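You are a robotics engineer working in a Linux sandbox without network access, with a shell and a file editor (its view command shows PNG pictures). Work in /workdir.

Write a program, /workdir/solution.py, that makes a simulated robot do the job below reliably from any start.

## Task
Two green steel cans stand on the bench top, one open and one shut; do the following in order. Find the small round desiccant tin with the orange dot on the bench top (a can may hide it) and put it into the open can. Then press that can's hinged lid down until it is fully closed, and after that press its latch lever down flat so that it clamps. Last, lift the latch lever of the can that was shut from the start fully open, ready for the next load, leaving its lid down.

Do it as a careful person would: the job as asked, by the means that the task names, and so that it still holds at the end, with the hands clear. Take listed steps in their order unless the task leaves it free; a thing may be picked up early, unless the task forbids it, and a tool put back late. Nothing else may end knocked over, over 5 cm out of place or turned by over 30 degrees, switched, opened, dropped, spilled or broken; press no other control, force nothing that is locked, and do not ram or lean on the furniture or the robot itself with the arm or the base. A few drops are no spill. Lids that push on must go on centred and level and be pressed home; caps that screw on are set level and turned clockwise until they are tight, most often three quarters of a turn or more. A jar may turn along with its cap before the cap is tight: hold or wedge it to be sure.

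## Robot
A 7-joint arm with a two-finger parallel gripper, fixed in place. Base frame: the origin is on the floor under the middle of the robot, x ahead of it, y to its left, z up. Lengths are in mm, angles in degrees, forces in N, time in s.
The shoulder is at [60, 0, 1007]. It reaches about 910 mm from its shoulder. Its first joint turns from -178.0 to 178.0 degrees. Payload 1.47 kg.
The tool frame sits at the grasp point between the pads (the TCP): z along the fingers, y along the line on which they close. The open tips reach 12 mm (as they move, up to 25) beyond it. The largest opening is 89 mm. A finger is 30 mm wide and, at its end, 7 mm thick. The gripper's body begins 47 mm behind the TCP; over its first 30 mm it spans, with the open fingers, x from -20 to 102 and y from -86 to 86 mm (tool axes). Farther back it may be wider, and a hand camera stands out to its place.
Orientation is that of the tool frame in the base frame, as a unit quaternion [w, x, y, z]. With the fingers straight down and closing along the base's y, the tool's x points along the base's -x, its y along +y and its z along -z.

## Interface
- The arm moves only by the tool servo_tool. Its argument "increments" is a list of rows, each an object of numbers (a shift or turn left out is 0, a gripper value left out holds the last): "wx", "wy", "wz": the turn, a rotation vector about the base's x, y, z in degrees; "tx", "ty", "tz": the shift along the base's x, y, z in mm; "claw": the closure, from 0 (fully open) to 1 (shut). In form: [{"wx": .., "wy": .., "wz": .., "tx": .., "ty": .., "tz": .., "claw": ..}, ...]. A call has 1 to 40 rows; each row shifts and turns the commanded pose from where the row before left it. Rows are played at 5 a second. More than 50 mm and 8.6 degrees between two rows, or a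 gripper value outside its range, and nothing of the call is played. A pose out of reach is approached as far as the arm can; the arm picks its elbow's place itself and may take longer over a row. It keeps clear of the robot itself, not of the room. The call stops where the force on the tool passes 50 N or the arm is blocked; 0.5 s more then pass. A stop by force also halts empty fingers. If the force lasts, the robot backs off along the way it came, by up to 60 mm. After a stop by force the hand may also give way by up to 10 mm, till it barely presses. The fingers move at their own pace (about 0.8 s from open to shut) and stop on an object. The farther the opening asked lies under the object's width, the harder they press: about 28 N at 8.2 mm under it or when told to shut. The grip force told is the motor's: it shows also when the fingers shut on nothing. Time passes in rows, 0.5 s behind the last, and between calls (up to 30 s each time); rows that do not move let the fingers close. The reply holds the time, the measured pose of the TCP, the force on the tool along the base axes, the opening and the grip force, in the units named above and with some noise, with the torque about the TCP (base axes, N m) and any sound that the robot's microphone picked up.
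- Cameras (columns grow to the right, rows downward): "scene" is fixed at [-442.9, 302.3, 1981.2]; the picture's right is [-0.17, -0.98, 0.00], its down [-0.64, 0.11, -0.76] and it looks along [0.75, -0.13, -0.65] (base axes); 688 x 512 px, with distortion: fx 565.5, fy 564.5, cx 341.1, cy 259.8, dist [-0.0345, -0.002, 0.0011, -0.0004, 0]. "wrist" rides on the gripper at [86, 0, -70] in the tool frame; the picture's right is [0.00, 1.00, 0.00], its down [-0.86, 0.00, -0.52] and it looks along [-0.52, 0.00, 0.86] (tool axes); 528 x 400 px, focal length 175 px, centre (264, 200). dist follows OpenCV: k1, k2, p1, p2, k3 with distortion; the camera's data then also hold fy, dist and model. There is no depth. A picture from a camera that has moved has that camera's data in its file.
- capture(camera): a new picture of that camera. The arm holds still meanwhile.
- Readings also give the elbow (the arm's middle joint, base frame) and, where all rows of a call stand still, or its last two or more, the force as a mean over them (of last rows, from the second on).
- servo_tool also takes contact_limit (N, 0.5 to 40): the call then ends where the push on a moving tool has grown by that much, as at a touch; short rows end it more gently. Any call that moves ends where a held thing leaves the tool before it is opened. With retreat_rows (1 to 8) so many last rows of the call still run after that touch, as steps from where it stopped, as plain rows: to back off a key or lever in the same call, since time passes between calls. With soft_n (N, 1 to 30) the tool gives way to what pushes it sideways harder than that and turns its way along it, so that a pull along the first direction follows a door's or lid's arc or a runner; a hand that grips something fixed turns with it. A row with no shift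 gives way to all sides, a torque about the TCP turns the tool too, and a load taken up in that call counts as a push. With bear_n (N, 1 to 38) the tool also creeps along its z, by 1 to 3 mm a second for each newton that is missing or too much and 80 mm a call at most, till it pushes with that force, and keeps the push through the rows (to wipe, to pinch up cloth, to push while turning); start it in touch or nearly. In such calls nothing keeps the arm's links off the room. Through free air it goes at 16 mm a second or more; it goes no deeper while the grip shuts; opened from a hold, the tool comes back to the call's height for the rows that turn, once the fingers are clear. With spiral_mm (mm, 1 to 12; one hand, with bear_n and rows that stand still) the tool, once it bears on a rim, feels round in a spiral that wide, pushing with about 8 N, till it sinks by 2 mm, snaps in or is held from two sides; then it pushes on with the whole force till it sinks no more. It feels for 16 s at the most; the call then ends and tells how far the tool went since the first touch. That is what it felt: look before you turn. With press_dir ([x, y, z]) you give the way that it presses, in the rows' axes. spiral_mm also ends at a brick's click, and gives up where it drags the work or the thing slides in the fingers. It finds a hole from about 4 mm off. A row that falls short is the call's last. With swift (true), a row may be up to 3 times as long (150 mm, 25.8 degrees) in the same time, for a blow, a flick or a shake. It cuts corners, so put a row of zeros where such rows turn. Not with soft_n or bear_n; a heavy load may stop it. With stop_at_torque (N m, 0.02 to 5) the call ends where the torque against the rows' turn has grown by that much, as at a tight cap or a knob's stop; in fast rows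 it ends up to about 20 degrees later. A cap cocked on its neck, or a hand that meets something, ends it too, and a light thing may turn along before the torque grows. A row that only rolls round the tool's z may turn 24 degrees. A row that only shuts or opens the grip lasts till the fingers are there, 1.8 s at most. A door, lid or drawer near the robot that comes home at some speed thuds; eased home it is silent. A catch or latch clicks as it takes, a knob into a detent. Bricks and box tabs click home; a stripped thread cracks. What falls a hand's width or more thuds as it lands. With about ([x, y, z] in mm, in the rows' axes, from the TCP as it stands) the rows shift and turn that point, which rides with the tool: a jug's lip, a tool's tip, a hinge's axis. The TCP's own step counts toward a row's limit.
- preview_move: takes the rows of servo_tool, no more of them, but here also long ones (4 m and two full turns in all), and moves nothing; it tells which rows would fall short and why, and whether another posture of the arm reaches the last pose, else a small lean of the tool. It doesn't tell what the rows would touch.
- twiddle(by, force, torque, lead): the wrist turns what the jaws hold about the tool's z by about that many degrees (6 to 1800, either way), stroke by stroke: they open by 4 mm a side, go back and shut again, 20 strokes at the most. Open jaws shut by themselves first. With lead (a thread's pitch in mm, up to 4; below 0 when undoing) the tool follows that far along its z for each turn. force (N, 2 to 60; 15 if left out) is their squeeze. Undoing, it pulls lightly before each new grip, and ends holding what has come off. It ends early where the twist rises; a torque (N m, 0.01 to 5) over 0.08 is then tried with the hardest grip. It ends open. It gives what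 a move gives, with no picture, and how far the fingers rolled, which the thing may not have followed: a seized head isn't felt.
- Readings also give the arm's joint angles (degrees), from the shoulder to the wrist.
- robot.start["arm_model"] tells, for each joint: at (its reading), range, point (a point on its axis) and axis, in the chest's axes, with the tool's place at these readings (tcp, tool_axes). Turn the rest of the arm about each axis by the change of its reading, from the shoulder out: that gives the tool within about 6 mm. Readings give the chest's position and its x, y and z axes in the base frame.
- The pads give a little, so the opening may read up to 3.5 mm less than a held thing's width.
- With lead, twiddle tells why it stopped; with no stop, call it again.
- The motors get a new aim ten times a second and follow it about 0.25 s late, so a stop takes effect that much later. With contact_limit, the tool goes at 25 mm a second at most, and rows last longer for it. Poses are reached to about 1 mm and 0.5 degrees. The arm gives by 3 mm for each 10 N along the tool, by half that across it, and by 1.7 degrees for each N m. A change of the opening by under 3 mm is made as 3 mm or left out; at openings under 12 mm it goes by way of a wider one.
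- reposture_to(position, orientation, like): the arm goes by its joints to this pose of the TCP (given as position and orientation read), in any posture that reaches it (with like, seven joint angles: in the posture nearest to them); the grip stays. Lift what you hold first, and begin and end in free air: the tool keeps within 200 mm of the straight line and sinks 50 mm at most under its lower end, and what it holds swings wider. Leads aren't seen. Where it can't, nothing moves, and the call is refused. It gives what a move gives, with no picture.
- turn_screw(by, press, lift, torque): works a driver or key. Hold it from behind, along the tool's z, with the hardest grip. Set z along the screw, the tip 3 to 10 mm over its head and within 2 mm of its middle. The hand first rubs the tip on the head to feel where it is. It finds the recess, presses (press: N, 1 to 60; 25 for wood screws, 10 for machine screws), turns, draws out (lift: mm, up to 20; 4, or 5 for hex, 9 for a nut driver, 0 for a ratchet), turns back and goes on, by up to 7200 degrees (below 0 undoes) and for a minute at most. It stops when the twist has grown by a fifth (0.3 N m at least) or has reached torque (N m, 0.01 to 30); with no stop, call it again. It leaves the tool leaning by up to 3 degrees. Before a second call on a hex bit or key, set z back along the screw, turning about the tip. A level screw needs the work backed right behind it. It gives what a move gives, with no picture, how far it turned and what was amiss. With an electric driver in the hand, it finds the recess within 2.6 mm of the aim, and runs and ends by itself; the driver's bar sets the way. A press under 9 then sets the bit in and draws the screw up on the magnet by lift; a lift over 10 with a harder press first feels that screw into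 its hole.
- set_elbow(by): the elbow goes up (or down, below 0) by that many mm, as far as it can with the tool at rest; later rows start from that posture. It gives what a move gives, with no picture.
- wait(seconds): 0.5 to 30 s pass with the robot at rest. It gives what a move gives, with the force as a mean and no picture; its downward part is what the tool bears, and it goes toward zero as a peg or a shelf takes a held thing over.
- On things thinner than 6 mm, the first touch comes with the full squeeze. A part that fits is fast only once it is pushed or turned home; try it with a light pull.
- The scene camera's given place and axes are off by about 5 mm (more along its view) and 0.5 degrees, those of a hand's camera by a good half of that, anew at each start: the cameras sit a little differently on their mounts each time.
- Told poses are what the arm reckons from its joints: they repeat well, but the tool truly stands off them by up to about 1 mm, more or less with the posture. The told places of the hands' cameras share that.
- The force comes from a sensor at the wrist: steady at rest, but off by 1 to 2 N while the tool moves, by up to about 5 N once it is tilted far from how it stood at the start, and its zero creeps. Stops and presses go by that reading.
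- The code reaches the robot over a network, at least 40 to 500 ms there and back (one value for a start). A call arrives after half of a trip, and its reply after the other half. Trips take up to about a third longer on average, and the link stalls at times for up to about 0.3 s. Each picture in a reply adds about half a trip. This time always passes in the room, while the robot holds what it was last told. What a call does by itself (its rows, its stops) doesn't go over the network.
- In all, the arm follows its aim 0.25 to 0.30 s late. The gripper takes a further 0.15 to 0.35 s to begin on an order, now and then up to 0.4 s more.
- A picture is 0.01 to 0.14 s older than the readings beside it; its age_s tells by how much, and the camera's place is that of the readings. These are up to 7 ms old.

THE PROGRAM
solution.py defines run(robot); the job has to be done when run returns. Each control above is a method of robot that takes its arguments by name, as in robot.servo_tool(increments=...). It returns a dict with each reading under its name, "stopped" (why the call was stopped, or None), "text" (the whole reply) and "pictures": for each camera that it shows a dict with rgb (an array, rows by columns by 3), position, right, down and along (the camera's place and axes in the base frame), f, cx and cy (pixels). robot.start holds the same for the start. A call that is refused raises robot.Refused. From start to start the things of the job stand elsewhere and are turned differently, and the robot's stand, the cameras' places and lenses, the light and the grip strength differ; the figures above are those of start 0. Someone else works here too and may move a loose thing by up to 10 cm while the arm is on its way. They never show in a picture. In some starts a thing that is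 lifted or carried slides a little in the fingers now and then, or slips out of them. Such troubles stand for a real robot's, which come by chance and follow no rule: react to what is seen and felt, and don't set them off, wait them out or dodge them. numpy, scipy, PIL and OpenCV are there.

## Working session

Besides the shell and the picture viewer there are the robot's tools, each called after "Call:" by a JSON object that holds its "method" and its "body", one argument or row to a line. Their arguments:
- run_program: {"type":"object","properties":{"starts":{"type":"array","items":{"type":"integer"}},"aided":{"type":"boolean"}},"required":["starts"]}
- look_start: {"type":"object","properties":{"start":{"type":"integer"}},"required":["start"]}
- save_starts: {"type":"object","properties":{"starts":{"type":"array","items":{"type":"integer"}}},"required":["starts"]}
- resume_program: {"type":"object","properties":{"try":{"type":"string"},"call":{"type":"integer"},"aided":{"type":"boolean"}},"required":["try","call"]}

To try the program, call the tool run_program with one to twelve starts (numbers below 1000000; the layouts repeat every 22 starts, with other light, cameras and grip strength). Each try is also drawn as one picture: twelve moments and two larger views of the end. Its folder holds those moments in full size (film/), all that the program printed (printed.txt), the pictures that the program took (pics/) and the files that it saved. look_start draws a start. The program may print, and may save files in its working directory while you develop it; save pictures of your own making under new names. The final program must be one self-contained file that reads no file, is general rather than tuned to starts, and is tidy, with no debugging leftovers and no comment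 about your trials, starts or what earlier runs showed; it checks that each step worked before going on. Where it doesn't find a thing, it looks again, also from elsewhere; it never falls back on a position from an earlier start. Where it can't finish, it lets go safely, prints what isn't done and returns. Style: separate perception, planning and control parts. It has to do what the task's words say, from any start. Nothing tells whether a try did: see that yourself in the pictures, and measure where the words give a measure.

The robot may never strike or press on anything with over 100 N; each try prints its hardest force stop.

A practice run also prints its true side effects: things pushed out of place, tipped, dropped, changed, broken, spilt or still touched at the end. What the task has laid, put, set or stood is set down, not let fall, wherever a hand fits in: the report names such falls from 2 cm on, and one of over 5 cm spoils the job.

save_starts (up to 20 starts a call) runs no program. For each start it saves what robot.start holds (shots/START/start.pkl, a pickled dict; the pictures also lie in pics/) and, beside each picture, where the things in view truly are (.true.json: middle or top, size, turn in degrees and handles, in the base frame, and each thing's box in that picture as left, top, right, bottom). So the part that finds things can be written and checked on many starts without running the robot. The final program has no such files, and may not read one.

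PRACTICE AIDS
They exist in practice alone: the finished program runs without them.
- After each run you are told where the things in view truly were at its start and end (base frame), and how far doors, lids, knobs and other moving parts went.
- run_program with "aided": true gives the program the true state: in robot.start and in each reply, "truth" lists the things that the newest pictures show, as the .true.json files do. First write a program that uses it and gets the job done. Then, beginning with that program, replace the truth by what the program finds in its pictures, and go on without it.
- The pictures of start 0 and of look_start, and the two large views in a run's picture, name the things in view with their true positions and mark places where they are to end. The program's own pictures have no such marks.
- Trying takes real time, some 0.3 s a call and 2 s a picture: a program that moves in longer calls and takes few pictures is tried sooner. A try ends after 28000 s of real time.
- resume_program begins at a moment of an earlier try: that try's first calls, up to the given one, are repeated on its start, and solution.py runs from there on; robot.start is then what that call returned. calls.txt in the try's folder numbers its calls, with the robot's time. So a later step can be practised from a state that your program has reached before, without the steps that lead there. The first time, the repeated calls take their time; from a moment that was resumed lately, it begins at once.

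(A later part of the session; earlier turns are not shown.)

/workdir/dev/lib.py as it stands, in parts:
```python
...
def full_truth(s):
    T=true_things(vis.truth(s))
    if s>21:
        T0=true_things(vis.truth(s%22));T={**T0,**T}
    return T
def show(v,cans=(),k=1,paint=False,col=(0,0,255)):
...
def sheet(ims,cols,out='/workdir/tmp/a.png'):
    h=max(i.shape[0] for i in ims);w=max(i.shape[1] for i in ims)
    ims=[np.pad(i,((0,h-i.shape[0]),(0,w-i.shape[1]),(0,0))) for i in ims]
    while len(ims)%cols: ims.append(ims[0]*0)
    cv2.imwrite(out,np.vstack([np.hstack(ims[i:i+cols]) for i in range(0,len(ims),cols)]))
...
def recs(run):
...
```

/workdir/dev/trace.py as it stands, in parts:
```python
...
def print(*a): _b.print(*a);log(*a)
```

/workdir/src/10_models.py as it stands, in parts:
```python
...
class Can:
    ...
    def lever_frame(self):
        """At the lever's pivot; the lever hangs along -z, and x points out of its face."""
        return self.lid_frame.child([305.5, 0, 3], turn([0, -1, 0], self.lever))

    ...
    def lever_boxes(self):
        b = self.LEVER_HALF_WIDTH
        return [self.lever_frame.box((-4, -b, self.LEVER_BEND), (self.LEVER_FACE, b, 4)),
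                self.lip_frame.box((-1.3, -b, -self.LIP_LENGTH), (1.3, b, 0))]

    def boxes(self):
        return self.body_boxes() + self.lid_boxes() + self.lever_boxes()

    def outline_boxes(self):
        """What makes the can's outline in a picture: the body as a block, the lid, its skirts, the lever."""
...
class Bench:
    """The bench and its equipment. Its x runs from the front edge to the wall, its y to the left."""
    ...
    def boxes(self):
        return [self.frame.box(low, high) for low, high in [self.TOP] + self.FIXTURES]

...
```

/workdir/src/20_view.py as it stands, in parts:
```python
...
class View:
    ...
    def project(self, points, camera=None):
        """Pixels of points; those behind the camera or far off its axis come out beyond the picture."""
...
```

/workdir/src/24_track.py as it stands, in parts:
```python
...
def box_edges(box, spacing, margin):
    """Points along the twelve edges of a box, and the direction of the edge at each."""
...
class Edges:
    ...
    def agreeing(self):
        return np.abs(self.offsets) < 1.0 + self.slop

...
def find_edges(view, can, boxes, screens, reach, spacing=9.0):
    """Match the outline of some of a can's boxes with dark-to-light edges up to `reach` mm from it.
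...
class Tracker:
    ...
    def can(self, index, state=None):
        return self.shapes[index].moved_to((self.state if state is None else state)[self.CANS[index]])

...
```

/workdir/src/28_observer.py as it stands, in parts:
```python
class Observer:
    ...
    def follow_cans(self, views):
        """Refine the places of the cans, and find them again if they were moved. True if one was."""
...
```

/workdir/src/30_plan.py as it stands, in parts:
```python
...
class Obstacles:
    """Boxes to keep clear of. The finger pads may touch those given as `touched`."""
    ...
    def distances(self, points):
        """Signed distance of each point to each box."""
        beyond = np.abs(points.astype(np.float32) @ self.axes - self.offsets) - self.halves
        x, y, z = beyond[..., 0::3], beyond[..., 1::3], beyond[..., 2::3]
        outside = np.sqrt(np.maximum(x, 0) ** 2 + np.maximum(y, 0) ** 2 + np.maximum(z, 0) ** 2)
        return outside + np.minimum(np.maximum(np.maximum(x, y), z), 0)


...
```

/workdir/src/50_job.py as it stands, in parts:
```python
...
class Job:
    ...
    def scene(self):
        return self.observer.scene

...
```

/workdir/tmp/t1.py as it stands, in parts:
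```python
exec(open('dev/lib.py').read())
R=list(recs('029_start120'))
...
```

Call:
{"method": "run_program", "body": {
  "starts": [121,122,123,124,125,126,127,128,129,130,131]
}}

```text
start 121: the program ran to its end; ended at 242 s after 126 calls; force stops 0; side effects: none; picture: runs/031_start121/film.png
truly, at the start (base frame, mm): orange-dot desiccant tin middle [667.0, -129.0, 887.0], turned 36.0 degrees; waiting unmarked steel can top [410.0, 279.0, 883.0], turned 13.0 degrees; can lid middle [454.0, 93.0, 1209.0], turned to 103.0 degrees (shut 0.0, open 103.0); can latch middle [461.0, 62.0, 1401.0], turned to 70.0 degrees (shut 0.0, open 70.0); can latch middle [220.0, 502.0, 1022.0], turned to -0.0 degrees (shut 0.0, open 70.0); waiting unmarked steel can middle [409.0, 283.0, 971.0], turned 13.0 degrees
truly, at the end (base frame, mm): can lid middle [410.0, 280.0, 1073.0], turned to 2.5 degrees (shut 0.0, open 103.0); can latch middle [365.0, 470.0, 1069.0], turned to 70.0 degrees (shut 0.0, open 70.0); can latch middle [219.0, 502.0, 1022.0], turned to -0.0 degrees (shut 0.0, open 70.0); waiting unmarked steel can middle [409.0, 283.0, 971.0], turned 13.0 degrees; can lid middle [331.0, 614.0, 1066.0], turned to -0.0 degrees (shut 0.0, open 103.0); metal frame middle [672.0, 460.0, 1045.0], turned -45.0 degrees; lot 2210 steel can middle [329.0, 612.0, 971.0], turned 135.0 degrees; brass cartridge middle [611.0, 399.0, 897.0], turned 48.0 degrees; brass cartridge middle [595.0, 383.0, 897.0], turned 48.0 degrees; brass cartridge middle [641.0, 429.0, 897.0], turned 48.0 degrees; brass cartridge middle [626.0, 414.0, 897.0], turned 48.0 degrees; brass cartridge middle [672.0, 460.0, 897.0], turned 48.0 degrees; brass cartridge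 middle [656.0, 444.0, 897.0], turned 48.0 degrees; full wooden tray middle [672.0, 460.0, 897.0], turned -45.0 degrees; brass cartridge middle [687.0, 475.0, 897.0], turned 48.0 degrees; brass cartridge middle [702.0, 490.0, 897.0], turned 48.0 degrees
truly, parts that move: can lid turns from 0 (shut) to 103 (open) degrees: 103 at the start, 103 to 103 on the way, 103 at the end; can latch turns from 0 (shut) to 70 (open) degrees: 70 at the start, 70 to 70 on the way, 70 at the end; can latch turns from 0 (shut) to 70 (open) degrees: -0 at the start, -0 to -0 on the way, -0 at the end; can lid turns from 0 (shut) to 103 (open) degrees: 103 at the start, 2.5 to 103 on the way, 2.5 at the end; can lid turns from 0 (shut) to 103 (open) degrees: -0 at the start, -0 to -0 on the way, -0 at the end; right bench drawer slides from 0 (shut) to 360 (open) mm: 0 at the start, 0 to 0 on the way, 0 at the end; can latch turns from 0 (shut) to 70 (open) degrees: 68.8 at the start, 68.8 to 68.8 on the way, 68.8 at the end; can latch turns from 0 (shut) to 70 (open) degrees: 70 at the start, 70 to 70 on the way, 70 at the end
While closing that can's lid: the lid stands 12 mm over its shut place
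While closing that can's lid: the lid stands 12 mm over its shut place
While closing that can's lid: the lid stands 12 mm over its shut place
While closing that can's lid: the lid stands 12 mm over its shut place
While closing that can's lid: the lid stands 12 mm over its shut place
While closing that can's lid: the lid stands 12 mm over its shut place
Not done: closing that can's lid; clamping its latch; lifting the other can's latch lever
refused 0

start 122: the program ran to its end; ended at 212 s after 119 calls; force stops 0; side effects: none; picture: runs/031_start122/film.png
truly, at the start (base frame, mm): orange-dot desiccant tin middle [842.0, 32.0, 887.0], turned 40.0 degrees; can lid middle [608.0, 88.0, 1209.0], turned to 103.0 degrees (shut 0.0, open 103.0); can latch middle [635.0, 71.0, 1401.0], turned to 70.0 degrees (shut 0.0, open 70.0); can latch middle [255.0, 467.0, 1022.0], turned to -0.0 degrees (shut 0.0, open 70.0); waiting unmarked steel can middle [442.0, 191.0, 971.0], turned 58.0 degrees
truly, at the end (base frame, mm): can lid middle [444.0, 189.0, 1066.0], turned to -0.0 degrees (shut 0.0, open 103.0); can latch middle [310.0, 272.0, 1022.0], turned to -0.0 degrees (shut 0.0, open 70.0); can latch middle [229.0, 442.0, 1053.0], turned to 69.6 degrees (shut 0.0, open 70.0); can lid middle [366.0, 579.0, 1066.0], turned to -0.0 degrees (shut 0.0, open 103.0); lot 2210 steel can middle [364.0, 577.0, 971.0], turned 135.0 degrees; waiting unmarked steel can middle [442.0, 191.0, 971.0], turned 58.0 degrees
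truly, parts that move: can lid turns from 0 (shut) to 103 (open) degrees: 103 at the start, -0 to 103 on the way, -0 at the end; can latch turns from 0 (shut) to 70 (open) degrees: 70 at the start, 70 to 70 on the way, 70 at the end; can latch turns from 0 (shut) to 70 (open) degrees: -0 at the start, -0 to -0 on the way, 0 at the end; can lid turns from 0 (shut) to 103 (open) degrees: 103 at the start, -0 to 103 on the way, -0 at the end; can lid turns from 0 (shut) to 103 (open) degrees: -0 at the start, -0 to -0 on the way, -0 at the end; bench scale tare button slides from 0 (shut) to 2 (open) mm: -0 at the start, -0 to -0 on the way, -0 at the end; right bench drawer slides from 0 (shut) to 360 (open) mm: 0 at the start, 0 to 0 on the way, 0 at the end; can latch turns from 0 (shut) to 70 (open) degrees: 68.1 at the start, 68.1 to 68.1 on the way, 68.1 at the end
While putting the tin into the open can: the fingers missed the tin
The job is done.
refused 0

start 123: the program ran to its end; ended at 187 s after 95 calls; force stops 0; side effects: none; picture: runs/031_start123/film.png
truly, at the start (base frame, mm): orange-dot desiccant tin middle [727.0, -16.0, 887.0], turned -131.0 degrees; can lid middle [437.0, 380.0, 1209.0], turned to 103.0 degrees (shut 0.0, open 103.0); can latch middle [422.0, 408.0, 1401.0], turned to 70.0 degrees (shut 0.0, open 70.0); can latch middle [255.0, 467.0, 1022.0], turned to -0.0 degrees (shut 0.0, open 70.0); waiting unmarked steel can middle [524.0, 205.0, 971.0], turned -153.0 degrees
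truly, at the end (base frame, mm): can lid middle [523.0, 208.0, 1066.0], turned to -0.0 degrees (shut 0.0, open 103.0); can latch middle [593.0, 66.0, 1022.0], turned to -0.0 degrees (shut 0.0, open 70.0); can latch middle [229.0, 440.0, 1054.0], turned to 69.8 degrees (shut 0.0, open 70.0); can lid middle [366.0, 578.0, 1066.0], turned to -0.0 degrees (shut 0.0, open 103.0); lot 2210 steel can middle [365.0, 576.0, 971.0], turned 135.0 degrees
truly, parts that move: can lid turns from 0 (shut) to 103 (open) degrees: 103 at the start, -0 to 103 on the way, -0 at the end; can latch turns from 0 (shut) to 70 (open) degrees: 70 at the start, 70 to 70 on the way, 70 at the end; can latch turns from 0 (shut) to 70 (open) degrees: -0 at the start, -0 to -0 on the way, 0 at the end; can lid turns from 0 (shut) to 103 (open) degrees: 103 at the start, -0 to 103 on the way, -0 at the end; can lid turns from 0 (shut) to 103 (open) degrees: -0 at the start, -0 to -0 on the way, -0 at the end; reset button slides from 0 (shut) to 4 (open) mm: -0 at the start, -0 to -0 on the way, -0 at the end; right bench drawer slides from 0 (shut) to 360 (open) mm: 0 at the start, 0 to 0 on the way, 0 at the end; can latch turns from 0 (shut) to 70 (open) degrees: 68 at the start, 68 to 68 on the way, 68 at the end
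The job is done.
refused 0

start 124: the program ran to its end; ended at 171 s after 93 calls; force stops 0; side effects: none; picture: runs/031_start124/film.png
truly, at the start (base frame, mm): orange-dot desiccant tin middle [629.0, -66.0, 887.0], turned 66.0 degrees; waiting unmarked steel can top [370.0, 233.0, 883.0], turned 160.0 degrees; can lid middle [434.0, 412.0, 1209.0], turned to 103.0 degrees (shut 0.0, open 103.0); can latch middle [445.0, 442.0, 1401.0], turned to 70.0 degrees (shut 0.0, open 70.0); can latch middle [184.0, 467.0, 1022.0], turned to -0.0 degrees (shut 0.0, open 70.0); waiting unmarked steel can middle [368.0, 228.0, 971.0], turned 160.0 degrees
truly, at the end (base frame, mm): can lid middle [369.0, 231.0, 1066.0], turned to -0.0 degrees (shut 0.0, open 103.0); can latch middle [315.0, 83.0, 1022.0], turned to -0.0 degrees (shut 0.0, open 70.0); can latch middle [157.0, 442.0, 1054.0], turned to 70.0 degrees (shut 0.0, open 70.0); can lid middle [295.0, 579.0, 1066.0], turned to -0.0 degrees (shut 0.0, open 103.0); lot 2210 steel can middle [293.0, 577.0, 971.0], turned 135.0 degrees; waiting unmarked steel can middle [368.0, 229.0, 971.0], turned 160.0 degrees
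truly, parts that move: can lid turns from 0 (shut) to 103 (open) degrees: 103 at the start, -0 to 103 on the way, -0 at the end; can latch turns from 0 (shut) to 70 (open) degrees: 70 at the start, 70 to 70 on the way, 70 at the end; can latch turns from 0 (shut) to 70 (open) degrees: -0 at the start, -0 to -0 on the way, -0 at the end; can lid turns from 0 (shut) to 103 (open) degrees: 103 at the start, -0 to 103 on the way, -0 at the end; can lid turns from 0 (shut) to 103 (open) degrees: -0 at the start, -0 to 0.6 on the way, -0 at the end; right bench drawer slides from 0 (shut) to 360 (open) mm: 0 at the start, 0 to 0 on the way, 0 at the end; can latch turns from 0 (shut) to 70 (open) degrees: 70 at the start, 70 to 70 on the way, 70 at the end; can latch turns from 0 (shut) to 70 (open) degrees: 68.9 at the start, 68.9 to 68.9 on the way, 68.9 at the end
The job is done.
refused 0

start 125: the program ran to its end; ended at 189 s after 98 calls; force stops 0; side effects: none; picture: runs/031_start125/film.png
truly, at the start (base frame, mm): orange-dot desiccant tin middle [808.0, -44.0, 887.0], turned 105.0 degrees; can lid middle [550.0, 153.0, 1209.0], turned to 103.0 degrees (shut 0.0, open 103.0); can latch middle [578.0, 139.0, 1401.0], turned to 70.0 degrees (shut 0.0, open 70.0); can latch middle [184.0, 467.0, 1022.0], turned to -0.0 degrees (shut 0.0, open 70.0); waiting unmarked steel can middle [376.0, 240.0, 971.0], turned 63.0 degrees
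truly, at the end (base frame, mm): can lid middle [378.0, 238.0, 1066.0], turned to -0.0 degrees (shut 0.0, open 103.0); can latch middle [236.0, 308.0, 1022.0], turned to -0.0 degrees (shut 0.0, open 70.0); can latch middle [158.0, 440.0, 1054.0], turned to 70.0 degrees (shut 0.0, open 70.0); can lid middle [295.0, 578.0, 1066.0], turned to -0.0 degrees (shut 0.0, open 103.0); lot 2210 steel can middle [294.0, 576.0, 971.0], turned 135.0 degrees; waiting unmarked steel can middle [375.0, 239.0, 971.0], turned 64.0 degrees
truly, parts that move: can lid turns from 0 (shut) to 103 (open) degrees: 103 at the start, -0 to 103 on the way, -0 at the end; can latch turns from 0 (shut) to 70 (open) degrees: 70 at the start, 70 to 70 on the way, 70 at the end; can latch turns from 0 (shut) to 70 (open) degrees: -0 at the start, -0 to 70 on the way, 70 at the end; can lid turns from 0 (shut) to 103 (open) degrees: 103 at the start, -0 to 103 on the way, -0 at the end; can lid turns from 0 (shut) to 103 (open) degrees: -0 at the start, -0 to -0 on the way, -0 at the end; emergency stop slides from 0 (shut) to 8 (open) mm: 0 at the start, 0 to 0 on the way, 0 at the end; can latch turns from 0 (shut) to 70 (open) degrees: 70 at the start, 70 to 70 on the way, 70 at the end; can latch turns from 0 (shut) to 70 (open) degrees: 68.7 at the start, 68.7 to 68.7 on the way, 68.7 at the end
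The job is done.
refused 0

start 126: the program ran to its end; ended at 209 s after 113 calls; force stops 0; side effects: none; picture: runs/031_start126/film.png
truly, at the start (base frame, mm): orange-dot desiccant tin middle [704.0, -74.0, 887.0], turned 116.0 degrees; waiting unmarked steel can top [580.0, 115.0, 883.0], turned 6.0 degrees; can lid middle [600.0, -75.0, 1209.0], turned to 103.0 degrees (shut 0.0, open 103.0); can latch middle [604.0, -106.0, 1401.0], turned to 70.0 degrees (shut 0.0, open 70.0); can latch middle [255.0, 467.0, 1022.0], turned to -0.0 degrees (shut 0.0, open 70.0); waiting unmarked steel can middle [579.0, 119.0, 971.0], turned 6.0 degrees
truly, at the end (base frame, mm): can lid middle [579.0, 117.0, 1066.0], turned to -0.0 degrees (shut 0.0, open 103.0); can latch middle [561.0, 273.0, 1022.0], turned to -0.0 degrees (shut 0.0, open 70.0); can latch middle [229.0, 441.0, 1054.0], turned to 70.0 degrees (shut 0.0, open 70.0); can lid middle [367.0, 578.0, 1066.0], turned to -0.0 degrees (shut 0.0, open 103.0); lot 2210 steel can middle [365.0, 577.0, 971.0], turned 135.0 degrees
truly, parts that move: can lid turns from 0 (shut) to 103 (open) degrees: 103 at the start, -0 to 103 on the way, -0 at the end; can latch turns from 0 (shut) to 70 (open) degrees: 70 at the start, 70 to 70 on the way, 70 at the end; can latch turns from 0 (shut) to 70 (open) degrees: -0 at the start, -0 to 70 on the way, 70 at the end; can lid turns from 0 (shut) to 103 (open) degrees: 103 at the start, 5.9 to 103 on the way, 5.9 at the end; can lid turns from 0 (shut) to 103 (open) degrees: -0 at the start, -0 to 0.2 on the way, -0 at the end; bench scale tare button slides from 0 (shut) to 2 (open) mm: -0 at the start, -0 to -0 on the way,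 -0 at the end; right bench drawer slides from 0 (shut) to 360 (open) mm: 0 at the start, 0 to 0 on the way, 0 at the end; can latch turns from 0 (shut) to 70 (open) degrees: 68.1 at the start, 68.1 to 68.1 on the way, 68.1 at the end
While putting the tin into the open can: the fingers missed the tin
The job is done.
refused 2

start 127: the program ran to its end; ended at 199 s after 92 calls; force stops 0; side effects: none; picture: runs/031_start127/film.png
truly, at the start (base frame, mm): orange-dot desiccant tin middle [687.0, 117.0, 887.0], turned -163.0 degrees; waiting unmarked steel can top [464.0, 206.0, 883.0], turned -176.0 degrees; can lid middle [452.0, 397.0, 1209.0], turned to 103.0 degrees (shut 0.0, open 103.0); can latch middle [450.0, 428.0, 1401.0], turned to 70.0 degrees (shut 0.0, open 70.0); can latch middle [220.0, 502.0, 1022.0], turned to -0.0 degrees (shut 0.0, open 70.0); waiting unmarked steel can middle [464.0, 202.0, 971.0], turned -176.0 degrees
truly, at the end (base frame, mm): can lid middle [464.0, 205.0, 1066.0], turned to -0.0 degrees (shut 0.0, open 103.0); can latch middle [474.0, 47.0, 1022.0], turned to -0.0 degrees (shut 0.0, open 70.0); can latch middle [195.0, 475.0, 1054.0], turned to 69.9 degrees (shut 0.0, open 70.0); can lid middle [332.0, 613.0, 1066.0], turned to -0.0 degrees (shut 0.0, open 103.0); lot 2210 steel can middle [330.0, 611.0, 971.0], turned 135.0 degrees
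truly, parts that move: can lid turns from 0 (shut) to 103 (open) degrees: 103 at the start, -0 to 103 on the way, -0 at the end; can latch turns from 0 (shut) to 70 (open) degrees: 70 at the start, 70 to 70 on the way, 70 at the end; can latch turns from 0 (shut) to 70 (open) degrees: -0 at the start, -0 to -0 on the way, -0 at the end; can lid turns from 0 (shut) to 103 (open) degrees: 103 at the start, -0 to 103 on the way, -0 at the end; can lid turns from 0 (shut) to 103 (open) degrees: -0 at the start, -0 to 0.2 on the way, -0 at the end; right bench drawer slides from 0 (shut) to 360 (open) mm: 0 at the start, 0 to 0 on the way, 0 at the end; can latch turns from 0 (shut) to 70 (open) degrees: 70 at the start, 70 to 70 on the way, 70 at the end; can latch turns from 0 (shut) to 70 (open) degrees: 69.2 at the start, 69.2 to 69.2 on the way, 69.2 at the end
The job is done.
refused 1

start 128: the program ran to its end; ended at 365 s after 194 calls; force stops 0; side effects: none; picture: runs/031_start128/film.png
truly, at the start (base frame, mm): orange-dot desiccant tin middle [773.0, -21.0, 887.0], turned -115.0 degrees; waiting unmarked steel can top [440.0, 317.0, 883.0], turned -48.0 degrees; can lid middle [298.0, 190.0, 1209.0], turned to 103.0 degrees (shut 0.0, open 103.0); can latch middle [274.0, 169.0, 1401.0], turned to 70.0 degrees (shut 0.0, open 70.0); can latch middle [326.0, 467.0, 1022.0], turned to -0.0 degrees (shut 0.0, open 70.0); waiting unmarked steel can middle [443.0, 320.0, 971.0], turned -48.0 degrees
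truly, at the end (base frame, mm): can lid middle [441.0, 318.0, 1066.0], turned to -0.0 degrees (shut 0.0, open 103.0); can latch middle [559.0, 422.0, 1022.0], turned to -0.0 degrees (shut 0.0, open 70.0); can latch middle [305.0, 445.0, 1038.0], turned to 47.1 degrees (shut 0.0, open 70.0); waiting unmarked steel can middle [443.0, 319.0, 971.0], turned -48.0 degrees; can lid middle [437.0, 578.0, 1066.0], turned to -0.0 degrees (shut 0.0, open 103.0); lot 2210 steel can middle [435.0, 576.0, 971.0], turned 135.0 degrees; bench scale tare button middle [206.0, 800.0, 944.0], slid to -0.0 (shut 0.0, open 2.0)
truly, parts that move: can lid turns from 0 (shut) to 103 (open) degrees: 103 at the start, -0 to 103 on the way, -0 at the end; can latch turns from 0 (shut) to 70 (open) degrees: 70 at the start, 70 to 70 on the way, 70 at the end; can latch turns from 0 (shut) to 70 (open) degrees: -0 at the start, -0 to 70 on the way, 47.1 at the end; can lid turns from 0 (shut) to 103 (open) degrees: 103 at the start, -0 to 103 on the way, -0 at the end; can lid turns from 0 (shut) to 103 (open) degrees: -0 at the start, -0 to 0.4 on the way, -0 at the end; bench scale tare button slides from 0 (shut) to 2 (open) mm: -0 at the start, -0 to -0 on the way, -0 at the end; right bench drawer slides from 0 (shut) to 360 (open) mm: 0 at the start, 0 to 0 on the way, 0 at the end; can latch turns from 0 (shut) to 70 (open) degrees: 69.1 at the start, 69.1 to 69.1 on the way, 69.1 at the end
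While lifting the other can's latch lever: the lever is seen only 12 degrees open
While lifting the other can's latch lever: the fingers missed the lever
While lifting the other can's latch lever: the fingers missed the lever
While lifting the other can's latch lever: the fingers missed the lever
While lifting the other can's latch lever: the fingers missed the lever
While lifting the other can's latch lever: the fingers missed the lever
Not done: lifting the other can's latch lever
refused 0

start 129: the program ran to its end; ended at 219 s after 100 calls; force stops 0; side effects: none; picture: runs/031_start129/film.png
truly, at the start (base frame, mm): orange-dot desiccant tin middle [832.0, -124.0, 887.0], turned -57.0 degrees; can lid middle [570.0, 40.0, 1209.0], turned to 103.0 degrees (shut 0.0, open 103.0); can latch middle [575.0, 9.0, 1401.0], turned to 70.0 degrees (shut 0.0, open 70.0); can latch middle [290.0, 502.0, 1022.0], turned to -0.0 degrees (shut 0.0, open 70.0); waiting unmarked steel can middle [533.0, 231.0, 971.0], turned 11.0 degrees
truly, at the end (base frame, mm): can lid middle [533.0, 229.0, 1066.0], turned to -0.0 degrees (shut 0.0, open 103.0); can latch middle [502.0, 384.0, 1022.0], turned to -0.0 degrees (shut 0.0, open 70.0); can latch middle [264.0, 476.0, 1053.0], turned to 69.6 degrees (shut 0.0, open 70.0); can lid middle [402.0, 614.0, 1066.0], turned to -0.0 degrees (shut 0.0, open 103.0); lot 2210 steel can middle [400.0, 612.0, 971.0], turned 135.0 degrees; waiting unmarked steel can middle [532.0, 231.0, 971.0], turned 11.0 degrees
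truly, parts that move: can lid turns from 0 (shut) to 103 (open) degrees: 103 at the start, 103 to 103 on the way, 103 at the end; can latch turns from 0 (shut) to 70 (open) degrees: 70 at the start, 70 to 70 on the way, 70 at the end; can latch turns from 0 (shut) to 70 (open) degrees: -0 at the start, -0 to 0.1 on the way, 0.1 at the end; can lid turns from 0 (shut) to 103 (open) degrees: 103 at the start, -0 to 103 on the way, -0 at the end; can lid turns from 0 (shut) to 103 (open) degrees: -0 at the start, -0 to -0 on the way, -0 at the end; right bench drawer slides from 0 (shut) to 360 (open) mm: 0 at the start, 0 to 0 on the way, 0 at the end; can latch turns from 0 (shut) to 70 (open) degrees: 68.2 at the start, 68.2 to 68.2 on the way, 68.2 at the end; can latch turns from 0 (shut) to 70 (open) degrees: 49.8 at the start, -0 to 49.8 on the way, -0 at the end
The job is done.
refused 0

start 130: the program ran to its end; ended at 192 s after 107 calls; force stops 0; side effects: none; picture: runs/031_start130/film.png
truly, at the start (base frame, mm): orange-dot desiccant tin middle [699.0, -141.0, 887.0], turned -68.0 degrees; can lid middle [342.0, 279.0, 1209.0], turned to 103.0 degrees (shut 0.0, open 103.0); can latch middle [315.0, 296.0, 1401.0], turned to 70.0 degrees (shut 0.0, open 70.0); can latch middle [326.0, 396.0, 1022.0], turned to -0.0 degrees (shut 0.0, open 70.0); waiting unmarked steel can middle [505.0, 172.0, 971.0], turned -123.0 degrees
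truly, at the end (base frame, mm): can lid middle [502.0, 173.0, 1066.0], turned to -0.0 degrees (shut 0.0, open 103.0); can latch middle [634.0, 86.0, 1022.0], turned to -0.0 degrees (shut 0.0, open 70.0); can latch middle [300.0, 369.0, 1054.0], turned to 70.0 degrees (shut 0.0, open 70.0); can lid middle [437.0, 507.0, 1066.0], turned to -0.0 degrees (shut 0.0, open 103.0); lot 2210 steel can middle [435.0, 505.0, 971.0], turned 135.0 degrees; waiting unmarked steel can middle [505.0, 172.0, 971.0], turned -123.0 degrees
truly, parts that move: can lid turns from 0 (shut) to 103 (open) degrees: 103 at the start, -0 to 103 on the way, -0 at the end; can latch turns from 0 (shut) to 70 (open) degrees: 70 at the start, 70 to 70 on the way, 70 at the end; can latch turns from 0 (shut) to 70 (open) degrees: -0 at the start, -0 to -0 on the way, -0 at the end; can lid turns from 0 (shut) to 103 (open) degrees: 103 at the start, -0 to 103 on the way, -0 at the end; can lid turns from 0 (shut) to 103 (open) degrees: -0 at the start, -0 to 0.3 on the way, -0 at the end; bench scale tare button slides from 0 (shut) to 2 (open) mm: -0 at the start, -0 to -0 on the way, -0 at the end; right bench drawer slides from 0 (shut) to 360 (open) mm: 0 at the start, 0 to 0 on the way, 0 at the end; can latch turns from 0 (shut) to 70 (open) degrees: 68.4 at the start, 68.4 to 68.4 on the way, 68.4 at the end
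The job is done.
refused 0

start 131: the program ran to its end; ended at 196 s after 93 calls; force stops 0; side effects: none; picture: runs/031_start131/film.png
truly, at the start (base frame, mm): orange-dot desiccant tin middle [587.0, -18.0, 887.0], turned -7.0 degrees; waiting unmarked steel can top [438.0, 214.0, 883.0], turned 55.0 degrees; can lid middle [595.0, 105.0, 1209.0], turned to 103.0 degrees (shut 0.0, open 103.0); can latch middle [621.0, 87.0, 1401.0], turned to 70.0 degrees (shut 0.0, open 70.0); can latch middle [255.0, 467.0, 1022.0], turned to -0.0 degrees (shut 0.0, open 70.0); waiting unmarked steel can middle [435.0, 216.0, 971.0], turned 55.0 degrees
truly, at the end (base frame, mm): can lid middle [437.0, 215.0, 1066.0], turned to -0.0 degrees (shut 0.0, open 103.0); can latch middle [307.0, 304.0, 1022.0], turned to -0.0 degrees (shut 0.0, open 70.0); can latch middle [230.0, 441.0, 1054.0], turned to 70.0 degrees (shut 0.0, open 70.0); can lid middle [367.0, 579.0, 1066.0], turned to -0.0 degrees (shut 0.0, open 103.0); lot 2210 steel can middle [365.0, 577.0, 971.0], turned 135.0 degrees; waiting unmarked steel can middle [435.0, 216.0, 971.0], turned 55.0 degrees; bench scale tare button middle [135.0, 800.0, 944.0], slid to -0.0 (shut 0.0, open 2.0)
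truly, parts that move: can lid turns from 0 (shut) to 103 (open) degrees: 103 at the start, -0 to 103 on the way, -0 at the end; can latch turns from 0 (shut) to 70 (open) degrees: 70 at the start, 70 to 70 on the way, 70 at the end; can latch turns from 0 (shut) to 70 (open) degrees: -0 at the start, -0 to -0 on the way, -0 at the end; can lid turns from 0 (shut) to 103 (open) degrees: 103 at the start, -0 to 103 on the way, -0 at the end; can lid turns from 0 (shut) to 103 (open) degrees: -0 at the start, -0 to -0 on the way, -0 at the end; bench scale tare button slides from 0 (shut) to 2 (open) mm: -0 at the start, -0 to -0 on the way, -0 at the end; right bench drawer slides from 0 (shut) to 360 (open) mm: 0 at the start, 0 to 0 on the way, 0 at the end; can latch turns from 0 (shut) to 70 (open) degrees: 68.8 at the start, 68.8 to 68.8 on the way, 68.8 at the end
The job is done.
refused 0
```

View /workdir/runs/031_start121/film.png

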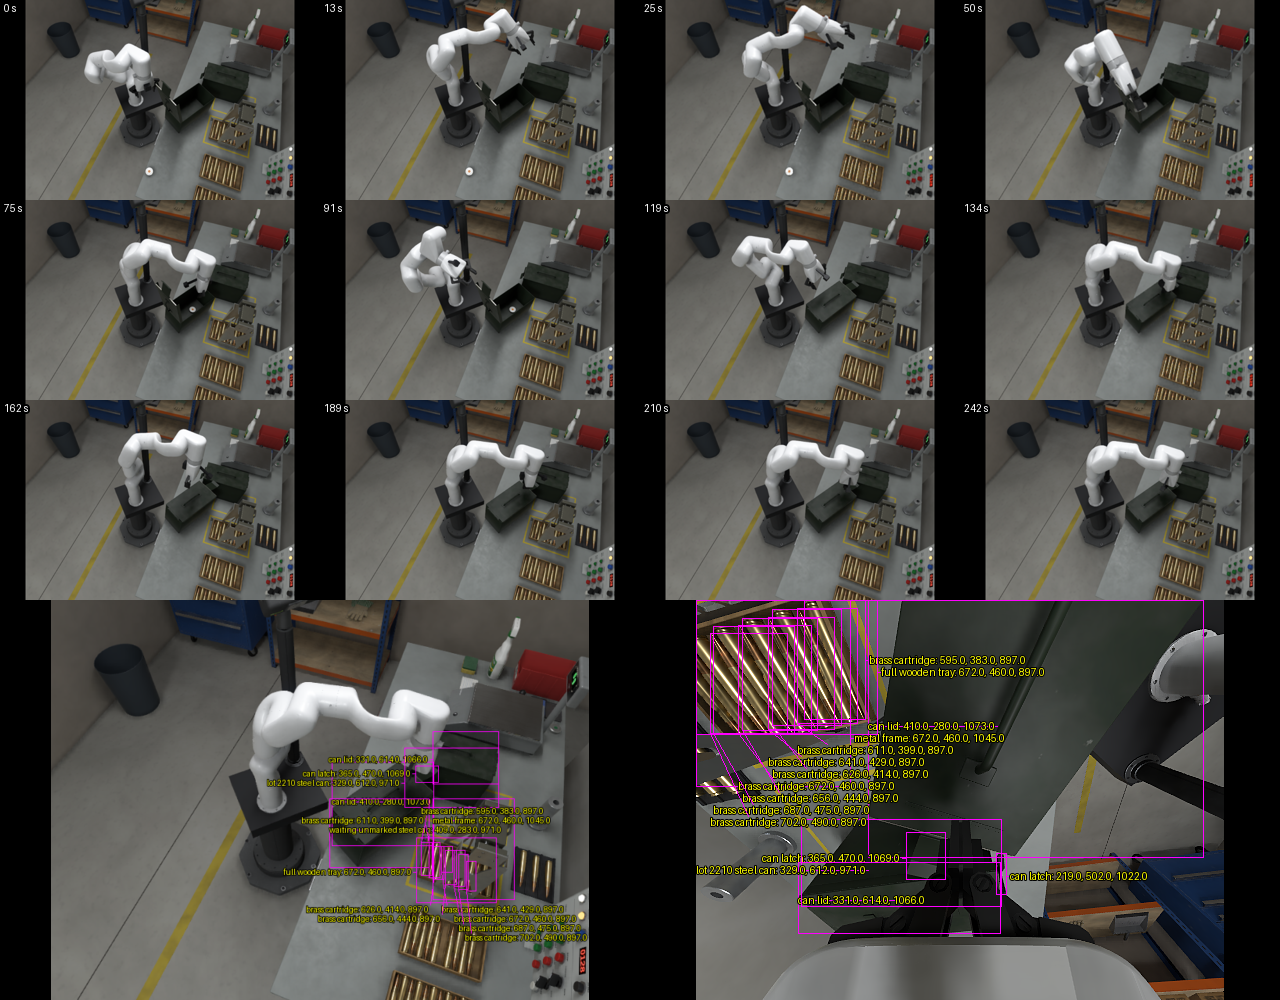

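```bash
cd /workdir && grep -n -m1 -B34 "^While" runs/031_start121/trace.txt | cut -c1-215; echo; grep -n -m1 -B28 -A16 "^While" runs/031_start128/trace.txt | cut -c1-215
```

```text
40-  follow 1.9s  [410.7 278.2 103. ] lid 103 +-0.9 [ 334.1  618.  -134.9] lid 0 +-1.5 cam [ 0.7 -0.  -0.7]
41-  find_tin True [401.2 330.9 894. ]
42-  plans 303 0.8s LowerLid side=1 camer=1 radiu=270 first=25 last=-5 tilt=18 room 11.7 score 51 [88, -61, -13, 102, 132, -72, -138]
43-#37 servo t79 [ 398.4  328.7 1137.7] F [ 0.1  0.2 -0.1] op 62.4 0.1 q [93, 1, -50, 88, 1, 91, 150]   []
44-#38 repos t81 [ 414.9  408.8 1350.4] F [ 0.3 -1.   0.2] op 62.4 0.1 q [88, -13, -42, 87, 25, 60, 91]  dq 1  []
45-#39 repos t83 [ 438.7  273.8 1592.7] F [ 0.3 -1.1  0.2] op 62.4 0.0 q [84, -27, -36, 86, 50, 27, 32]  dq 1  []
46-#40 repos t85 [ 449.5  148.7 1658.4] F [ 0.3 -1.3 -0.3] op 62.4 0.0 q [82, -34, -33, 86, 61, 12, 3]  dq 1  []
47-#41 repos t86 [ 454.2   15.3 1672. ] F [ 0.4 -1.1  0.3] op 62.4 0.0 q [80, -41, -29, 86, 71, -5, -24]  dq 2  []
48-#42 repos t88 [ 447.8  -98.4 1639.6] F [ 0.4 -1.1  0. ] op 62.4 0.1 q [74, -47, -27, 86, 85, -18, -52]  dq 5  []
49-#43 repos t89 [ 426.5 -178.7 1575.5] F [ 0.5 -1.1  0. ] op 62.4 0.1 q [76, -55, -23, 84, 97, -37, -85]  dq 1  []
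50-#44 repos t91 [ 329.9   32.9 1347.7] F [ 0.8 -0.6 -0.3] op 62.4 0.1 q [89, -61, -12, 102, 131, -73, -137]  dq 1  []
51-  follow 2.6s  [411.  278.7 103.2] lid 103 +-0.8 [ 332.   620.  -134.7] lid 0 +-1.4 cam [ 0.6  0.1 -0.4]
52-  adjust LowerLid side=1 camer=1 radiu=271 first=22 last=-4 tilt=18 room 12.4 score 64 [86, -64, -11, 107, 129, -69, -135]
53-#47 servo t95 [ 329.   33. 1346.] F [ 0.1 -0.6 -0.1] op 62.4 0.1 q [86, -64, -11, 107, 129, -69, -135]   []
54-#48 servo t98 [ 383.3   50.  1324.7] F [ 0.3 -0.9  0.1] op 62.4 0.1 q [89, -63, -19, 110, 125, -62, -135]   []
55-#49 servo t99 [ 383.3   50.1 1324.7] F [ 0.2 -0.8  0. ] op 36.4 0.1 q [89, -63, -19, 110, 125, -62, -135]   []
56-#50 servo t107 [ 303.3  374.2 1099.9] F [-1.8 -2.5 -3.6] op 37.2 2.5 q [82, -2, 10, 134, 92, -66, -134]   []
57-#51 servo t110 [ 269.9  366.1 1101.4] F [ 0.3 -0.5 -0.1] op 36.4 0.0 q [84, -3, 13, 136, 96, -69, -134]   []
58-#52 servo t111 [ 249.6  361.4 1116.2] F [ 0.4 -0.7  0. ] op 36.4 0.0 q [86, -5, 15, 134, 99, -72, -137]   []
59-  plans 262 0.4s Look dista=254 eleva=75 azimu=-105 roll=144 dip=18 room 46.3 score 71 [51, -40, -9, 118, -3, 76, 23]
60-#53 servo t113 [ 249.9  361.4 1116. ] F [ 0.5 -0.7 -0.1] op 88.8 0.1 q [86, -5, 15, 134, 99, -72, -137]   []
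61-#54 repos t115 [ 280.6  496.6 1276.8] F [ 0.2 -0.8  0.1] op 88.8 0.1 q [68, -22, 2, 126, 48, 2, -57]  dq 0  []
62-#55 repos t117 [ 297.4  413.  1264.2] F [ 0.2 -0.5  0.1] op 88.8 0.1 q [58, -31, -2, 122, 23, 39, -17]  dq 1  []
63-#56 repos t119 [ 337.1  215.3 1218.3] F [ 0.1 -0.2  0.1] op 88.8 0.0 q [48, -40, -8, 118, -2, 76, 22]  dq 2  []
64-  follow 2.4s  [411.8 279.1 102.4] lid 0 +-1.0 [ 332.4  619.3 -134.4] lid 0 +-1.1 cam [ 0.5  0.1 -0.2]
65-  plans 372 0.2s PressLid headi=-88 lean=0 room 20.5 score 75 [46, 8, 4, 77, -1, 95, -42]
66-#59 servo t124 [ 337.1  215.3 1218.3] F [ 0.2 -0.3  0.1] op 0.0 22.9 q [48, -40, -8, 118, -2, 76, 22]   []
67-#60 repos t126 [ 388.6  384.7 1147.5] F [0.1 0.  0.2] op 0.0 23.0 q [48, 8, 2, 77, 0, 95, -42]  dq 2  []
68-  follow 2.1s  [412.5 276.5 102.1] lid 0 +-1.0 [ 332.4  618.  -134.3] lid 0 +-1.1 cam [ 0.2 -0.3 -0.3]
69-  adjust PressLid headi=-88 lean=0 room 20.5 score 80 [47, 8, 2, 77, 0, 94, -42]
70-#63 servo t130 [ 389.7  382.  1147.6] F [0.2 0.1 0.1] op 0.0 22.6 q [47, 8, 2, 77, 0, 94, -42]   []
71-#64 servo t131 [ 389.5  382.1 1122.7] F [0.1 0.  0.2] op 0.0 22.8 q [47, 7, 2, 83, 0, 90, -42]   []
72-#65 servo t134 [ 389.6  381.7 1104.6] F [-0.1 -0.1  1.1] op 0.0 23.0 q [47, 5, 3, 88, 0, 86, -43]  ['stopped in row 12: the force on the tool changed by as much '] []
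73-#66 servo t136 [ 390.4  382.3 1145.9] F [0.1 0.  0.1] op 0.0 23.3 q [46, 9, 3, 77, 0, 95, -42]   []
74:While closing that can's lid: the lid stands 12 mm over its shut place

101-  plans 209 0.3s Look dista=322 eleva=72 azimu=-165 roll=64 dip=22 room 152.9 score 78 [35, 27, 68, 49, -52, 104, 37]
102-#91 repos t193 [ 310.9  512.7 1276.8] F [-0.1 -0.5 -0.1] op 88.7 0.0 q [36, 26, 66, 49, -51, 104, 37]  dq 2  []
103-  follow 2.3s  [440.2 316.8  41.7] lid 0 +-1.0 [ 437.3  580.9 -134.9] lid 0 +-0.8 cam [ 2.2 -0.   0.7]
104-  plans 258 0.6s LiftLever lean=60 roll=180 room 12.0 score 57 [-41, 58, 121, 151, -112, 64, -87]
105-#94 servo t198 [ 312.6  512.9 1275.6] F [-0.1  0.4  0.1] op 79.9 0.1 q [36, 26, 66, 49, -51, 104, 37]   []
106-#95 repos t200 [ 280.9  566.5 1140.2] F [-0.2 -0.1 -0.2] op 79.9 0.0 q [24, 33, 80, 75, -56, 89, 7]  dq 4  []
107-#96 repos t202 [ 190.7  568.3 1070.1] F [-0.4  0.2  0.1] op 79.9 0.0 q [8, 42, 99, 101, -66, 76, -22]  dq 3  []
108-#97 repos t203 [ 211.3  546.5 1050.3] F [0.  0.6 0.2] op 79.9 0.0 q [-4, 48, 106, 115, -77, 69, -40]  dq 3  []
109-#98 repos t204 [ 211.2  514.7 1046.5] F [-0.9  0.5  0.7] op 79.9 0.2 q [-17, 53, 114, 129, -88, 61, -57]  dq 3  []
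110-#99 repos t206 [ 280.2  422.5 1020.2] F [-0.6  0.6  0.3] op 79.9 0.1 q [-42, 57, 121, 151, -112, 62, -87]  dq 1  []
111-  follow 2.1s  [440.7 316.5  41.7] lid 0 +-1.2 [ 437.9  581.5 -135. ] lid 0 +-0.8 cam [ 2.3 -0.   0.7]
112-  adjust LiftLever lean=60 roll=180 room 12.0 score 68 [-42, 56, 121, 151, -112, 63, -87]
113-#102 servo t210 [ 280.7  424.1 1020.4] F [-0.5  0.7  0.3] op 79.9 0.1 q [-42, 56, 121, 151, -112, 62, -87]   []
114-#103 servo t212 [312.  454.7 995.9] F [-0.8  0.5 -0.1] op 79.9 0.1 q [-35, 53, 109, 144, -119, 58, -84]   []
115-#104 servo t215 [311.3 455.5 996.1] F [-0.7 -0.5  0.2] op 56.0 21.8 q [-35, 53, 109, 144, -119, 58, -84]   []
116-#105 servo t221 [ 279.2  421.9 1065.5] F [ 3.2  2.9 -2.1] op 56.0 21.8 q [8, 49, 92, 75, -36, 115, -133]   []
117-#106 servo t222 [ 279.3  422.1 1064.2] F [ 3.6  2.7 -1.6] op 56.0 22.1 q [8, 49, 92, 75, -36, 115, -133]   []
118-#107 servo t222 [ 279.3  422.1 1063.8] F [ 3.7  2.3 -1.7] op 56.0 22.4 q [8, 49, 92, 75, -36, 115, -133]   []
119-#108 servo t224 [ 279.3  421.8 1063.3] F [ 3.1  2.6 -1.7] op 56.0 21.9 q [8, 49, 92, 76, -36, 115, -133]   []
120-#109 servo t224 [ 279.2  422.2 1062.7] F [3.6 2.5 0.4] op 56.0 21.5 q [8, 49, 92, 76, -36, 115, -133]   []
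121-#110 servo t226 [ 279.2  422.2 1062.7] F [-0.2  0.4  0. ] op 79.6 0.1 q [8, 50, 92, 75, -36, 115, -133]   []
122-#111 servo t228 [ 286.6  429.9 1095.3] F [0.  0.3 0. ] op 79.6 0.1 q [15, 48, 89, 64, -36, 121, -135]   []
123-  plans 300 0.3s Look dista=193 eleva=55 azimu=-195 roll=-127 dip=34 room 64.6 score 78 [26, 32, 85, 76, -69, 113, -109]
124-#112 servo t230 [ 286.5  429.9 1095.1] F [-0.1  0.2  0.1] op 88.4 0.1 q [15, 48, 89, 64, -36, 121, -135]   []
125-#113 repos t231 [ 279.3  462.5 1132.9] F [-0.8  0.4 -0.8] op 88.4 0.1 q [18, 37, 89, 72, -52, 114, -119]  dq 3  []
126-#114 repos t232 [ 290.5  489.4 1164.8] F [-0.5 -0.1 -0.7] op 88.4 0.1 q [26, 32, 84, 76, -68, 112, -110]  dq 1  []
127-  follow 2.2s  [440.7 316.7  41.7] lid 0 +-1.1 [ 439.1  579.8 -134.1] lid 0 +-1.0 cam [2.3 0.  0.7]
128-  lever 1 12.0 -134.1181825696076
129:While lifting the other can's latch lever: the lever is seen only 12 degrees open
130-  plans 209 0.3s Look dista=306 eleva=53 azimu=-171 roll=-31 dip=27 room 157.2 score 78 [21, 28, 85, 60, -65, 102, -51]
131-#117 repos t238 [ 348.9  494.6 1279.3] F [-0.4  0.4 -0.1] op 88.4 0.1 q [22, 25, 80, 60, -61, 100, -52]  dq 5  []
132-  follow 2.8s  [441.3 316.5  41.9] lid 0 +-0.9 [ 438.3  579.9 -134.4] lid 0 +-0.9 cam [2.4 0.  0.6]
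133-  plans 331 0.8s LiftLever lean=60 roll=180 room 16.0 score 72 [-37, 62, 123, 144, -95, 70, -101]
134-#120 servo t244 [ 348.7  494.7 1279. ] F [-0.1  0.5  0.1] op 79.6 0.1 q [22, 25, 80, 60, -61, 100, -52]   []
135-#121 repos t246 [ 200.2  510.2 1130.6] F [-0.2  0.6  0. ] op 79.6 0.0 q [-15, 36, 122, 118, -80, 77, -81]  dq 1  []
136-#122 repos t247 [ 233.5  489.8 1100.4] F [-0.2  0.8  0.3] op 79.6 0.1 q [-20, 42, 122, 125, -84, 75, -86]  dq 1  []
137-#123 repos t248 [ 258.3  466.8 1073.4] F [-0.4  0.9 -0.1] op 79.6 0.0 q [-26, 48, 122, 131, -87, 73, -91]  dq 1  []
138-#124 repos t249 [ 273.   442.5 1051.9] F [0.2 0.6 0. ] op 79.6 0.0 q [-32, 54, 123, 138, -90, 70, -96]  dq 2  []
139-#125 repos t250 [ 277.6  430.7 1042.5] F [-0.5  0.4  0.2] op 79.6 0.0 q [-36, 57, 123, 141, -92, 69, -98]  dq 2  []
140-#126 repos t251 [ 279.7  418.2 1035.1] F [-0.5  0.5  0.2] op 79.6 0.0 q [-38, 60, 123, 144, -94, 68, -101]  dq 1  []
141-  follow 2.1s  [440.9 316.8  41.9] lid 0 +-1.0 [ 437.9  581.3 -134.9] lid 0 +-0.8 cam [ 2.3 -0.1  0.6]
142-  adjust LiftLever lean=60 roll=180 room 16.0 score 80 [-37, 60, 123, 143, -94, 68, -100]
143-#129 servo t255 [ 278.8  421.3 1035.1] F [-0.6  0.6  0.2] op 79.6 0.2 q [-37, 60, 123, 143, -94, 68, -100]   []
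144-#130 servo t258 [ 304.3  447.4 1001.3] F [-0.7  0.5  0.1] op 79.6 0.1 q [-32, 57, 113, 140, -101, 64, -98]   []
145-#131 servo t260 [ 304.3  447.3 1001.4] F [-0.7  0.4  0.3] op 65.5 10.0 q [-33, 57, 113, 140, -101, 64, -98]   []
```

```bash
cd /workdir && cat > tmp/t2.py <<'EOF'
exec(open('dev/lib.py').read())
for s in range(22):
    T=full_truth(s)
    if 'open' not in T or 'shut' not in T: print(s,'missing',T.keys());continue
    a,b=T['open'],T['shut'];O=Obstacles(b.boxes()+Bench(b).boxes()[1:])
    out=[]
    for lever in(70,45):
        c=replace(a,lid=0.,lever=lever);pts=np.vstack([box_edges(x,3,0)[0] for x in c.lever_boxes()])
        out.append(round(float(O.distances(pts).min()),1))
    print(s,out,end=' | ')
print()
R=list(recs('031_start128'))
for i,(o,V,_) in enumerate(R): print(i,V[0].id,end='; ')
EOF
python3 tmp/t2.py; grep -c follow runs/031_start128/trace.txt; head -127 runs/031_start128/trace.txt | grep -c follow
```

```text
0 [8.8, 20.9] | 1 [197.8, 174.9] | 2 [71.5, 87.2] | 3 [150.4, 132.1] | 4 [197.8, 174.9] | 5 [130.3, 109.5] | 6 [100.0, 113.1] | 7 [197.8, 174.9] | 8 [139.8, 120.4] | 9 [197.8, 174.9] | 10 [197.8, 174.9] | 11 [-3.4, 9.5] | 12 [95.8, 100.5] | 13 [197.8, 174.9] | 14 [198.2, 174.9] | 15 [68.9, 70.8] | 16 [67.6, 75.3] | 17 [197.8, 174.9] | 18 [31.2, 37.3] | 19 [74.3, 87.8] | 20 [186.7, 174.1] | 21 [67.5, 72.0] | 
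0 009; 1 011; 2 016; 3 029; 4 049; 5 058; 6 065; 7 080; 8 092; 9 103; 10 111; 11 120; 12 137; 13 140; 14 150; 15 162; 16 167; 17 178; 18 183; 19 194; 20 199; 21 209; 22 214; 23
13
```

```bash
cd /workdir && cat > tmp/t3.py <<'EOF'
exec(open('dev/lib.py').read())
R=list(recs('031_start128'))
o,V,_=R[12];o.follow_cans(V);can=o.scene.spare_can;print(can)
scr=o.bench.boxes()+o.tracker.can(0).outline_boxes()
for a in range(0,71,6):
    c=replace(can,lever=min(a,70.) if a<66 else 70.);out=[]
    for v in V:
        e=find_edges(v,c,c.outline_boxes()[4:],scr,2,3.0);out.append((len(e.offsets),int(e.agreeing.sum())))
    print(c.lever,out,end=' | ')
def crop(v,c,k):
    im=show(v,c,k);p=((v.project(can.lever_frame.origin)+.5)*k).astype(int);r=220
    return np.pad(im,((r,r),(r,r),(0,0)))[p[1]:p[1]+2*r,p[0]:p[0]+2*r]
sheet([crop(V[0],[],2),crop(V[0],[replace(can,lever=70.)],2),crop(V[0],[replace(can,lever=12.)],2)],3)
EOF
python3 tmp/t3.py
```

```text
Can(x=439.1451030498675, y=579.8131276552956, yaw=-134.1181825696076, lid=0.0, lever=70.0)
0 [(0, 0), (0, 0)] | 6 [(2, 0), (0, 0)] | 12 [(22, 9), (2, 1)] | 18 [(25, 0), (12, 1)] | 24 [(31, 1), (12, 0)] | 30 [(52, 0), (15, 0)] | 36 [(37, 1), (17, 2)] | 42 [(38, 0), (22, 3)] | 48 [(39, 0), (23, 2)] | 54 [(40, 0), (24, 2)] | 60 [(41, 1), (22, 3)] | 70.0 [(41, 2), (23, 0)] | 
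```

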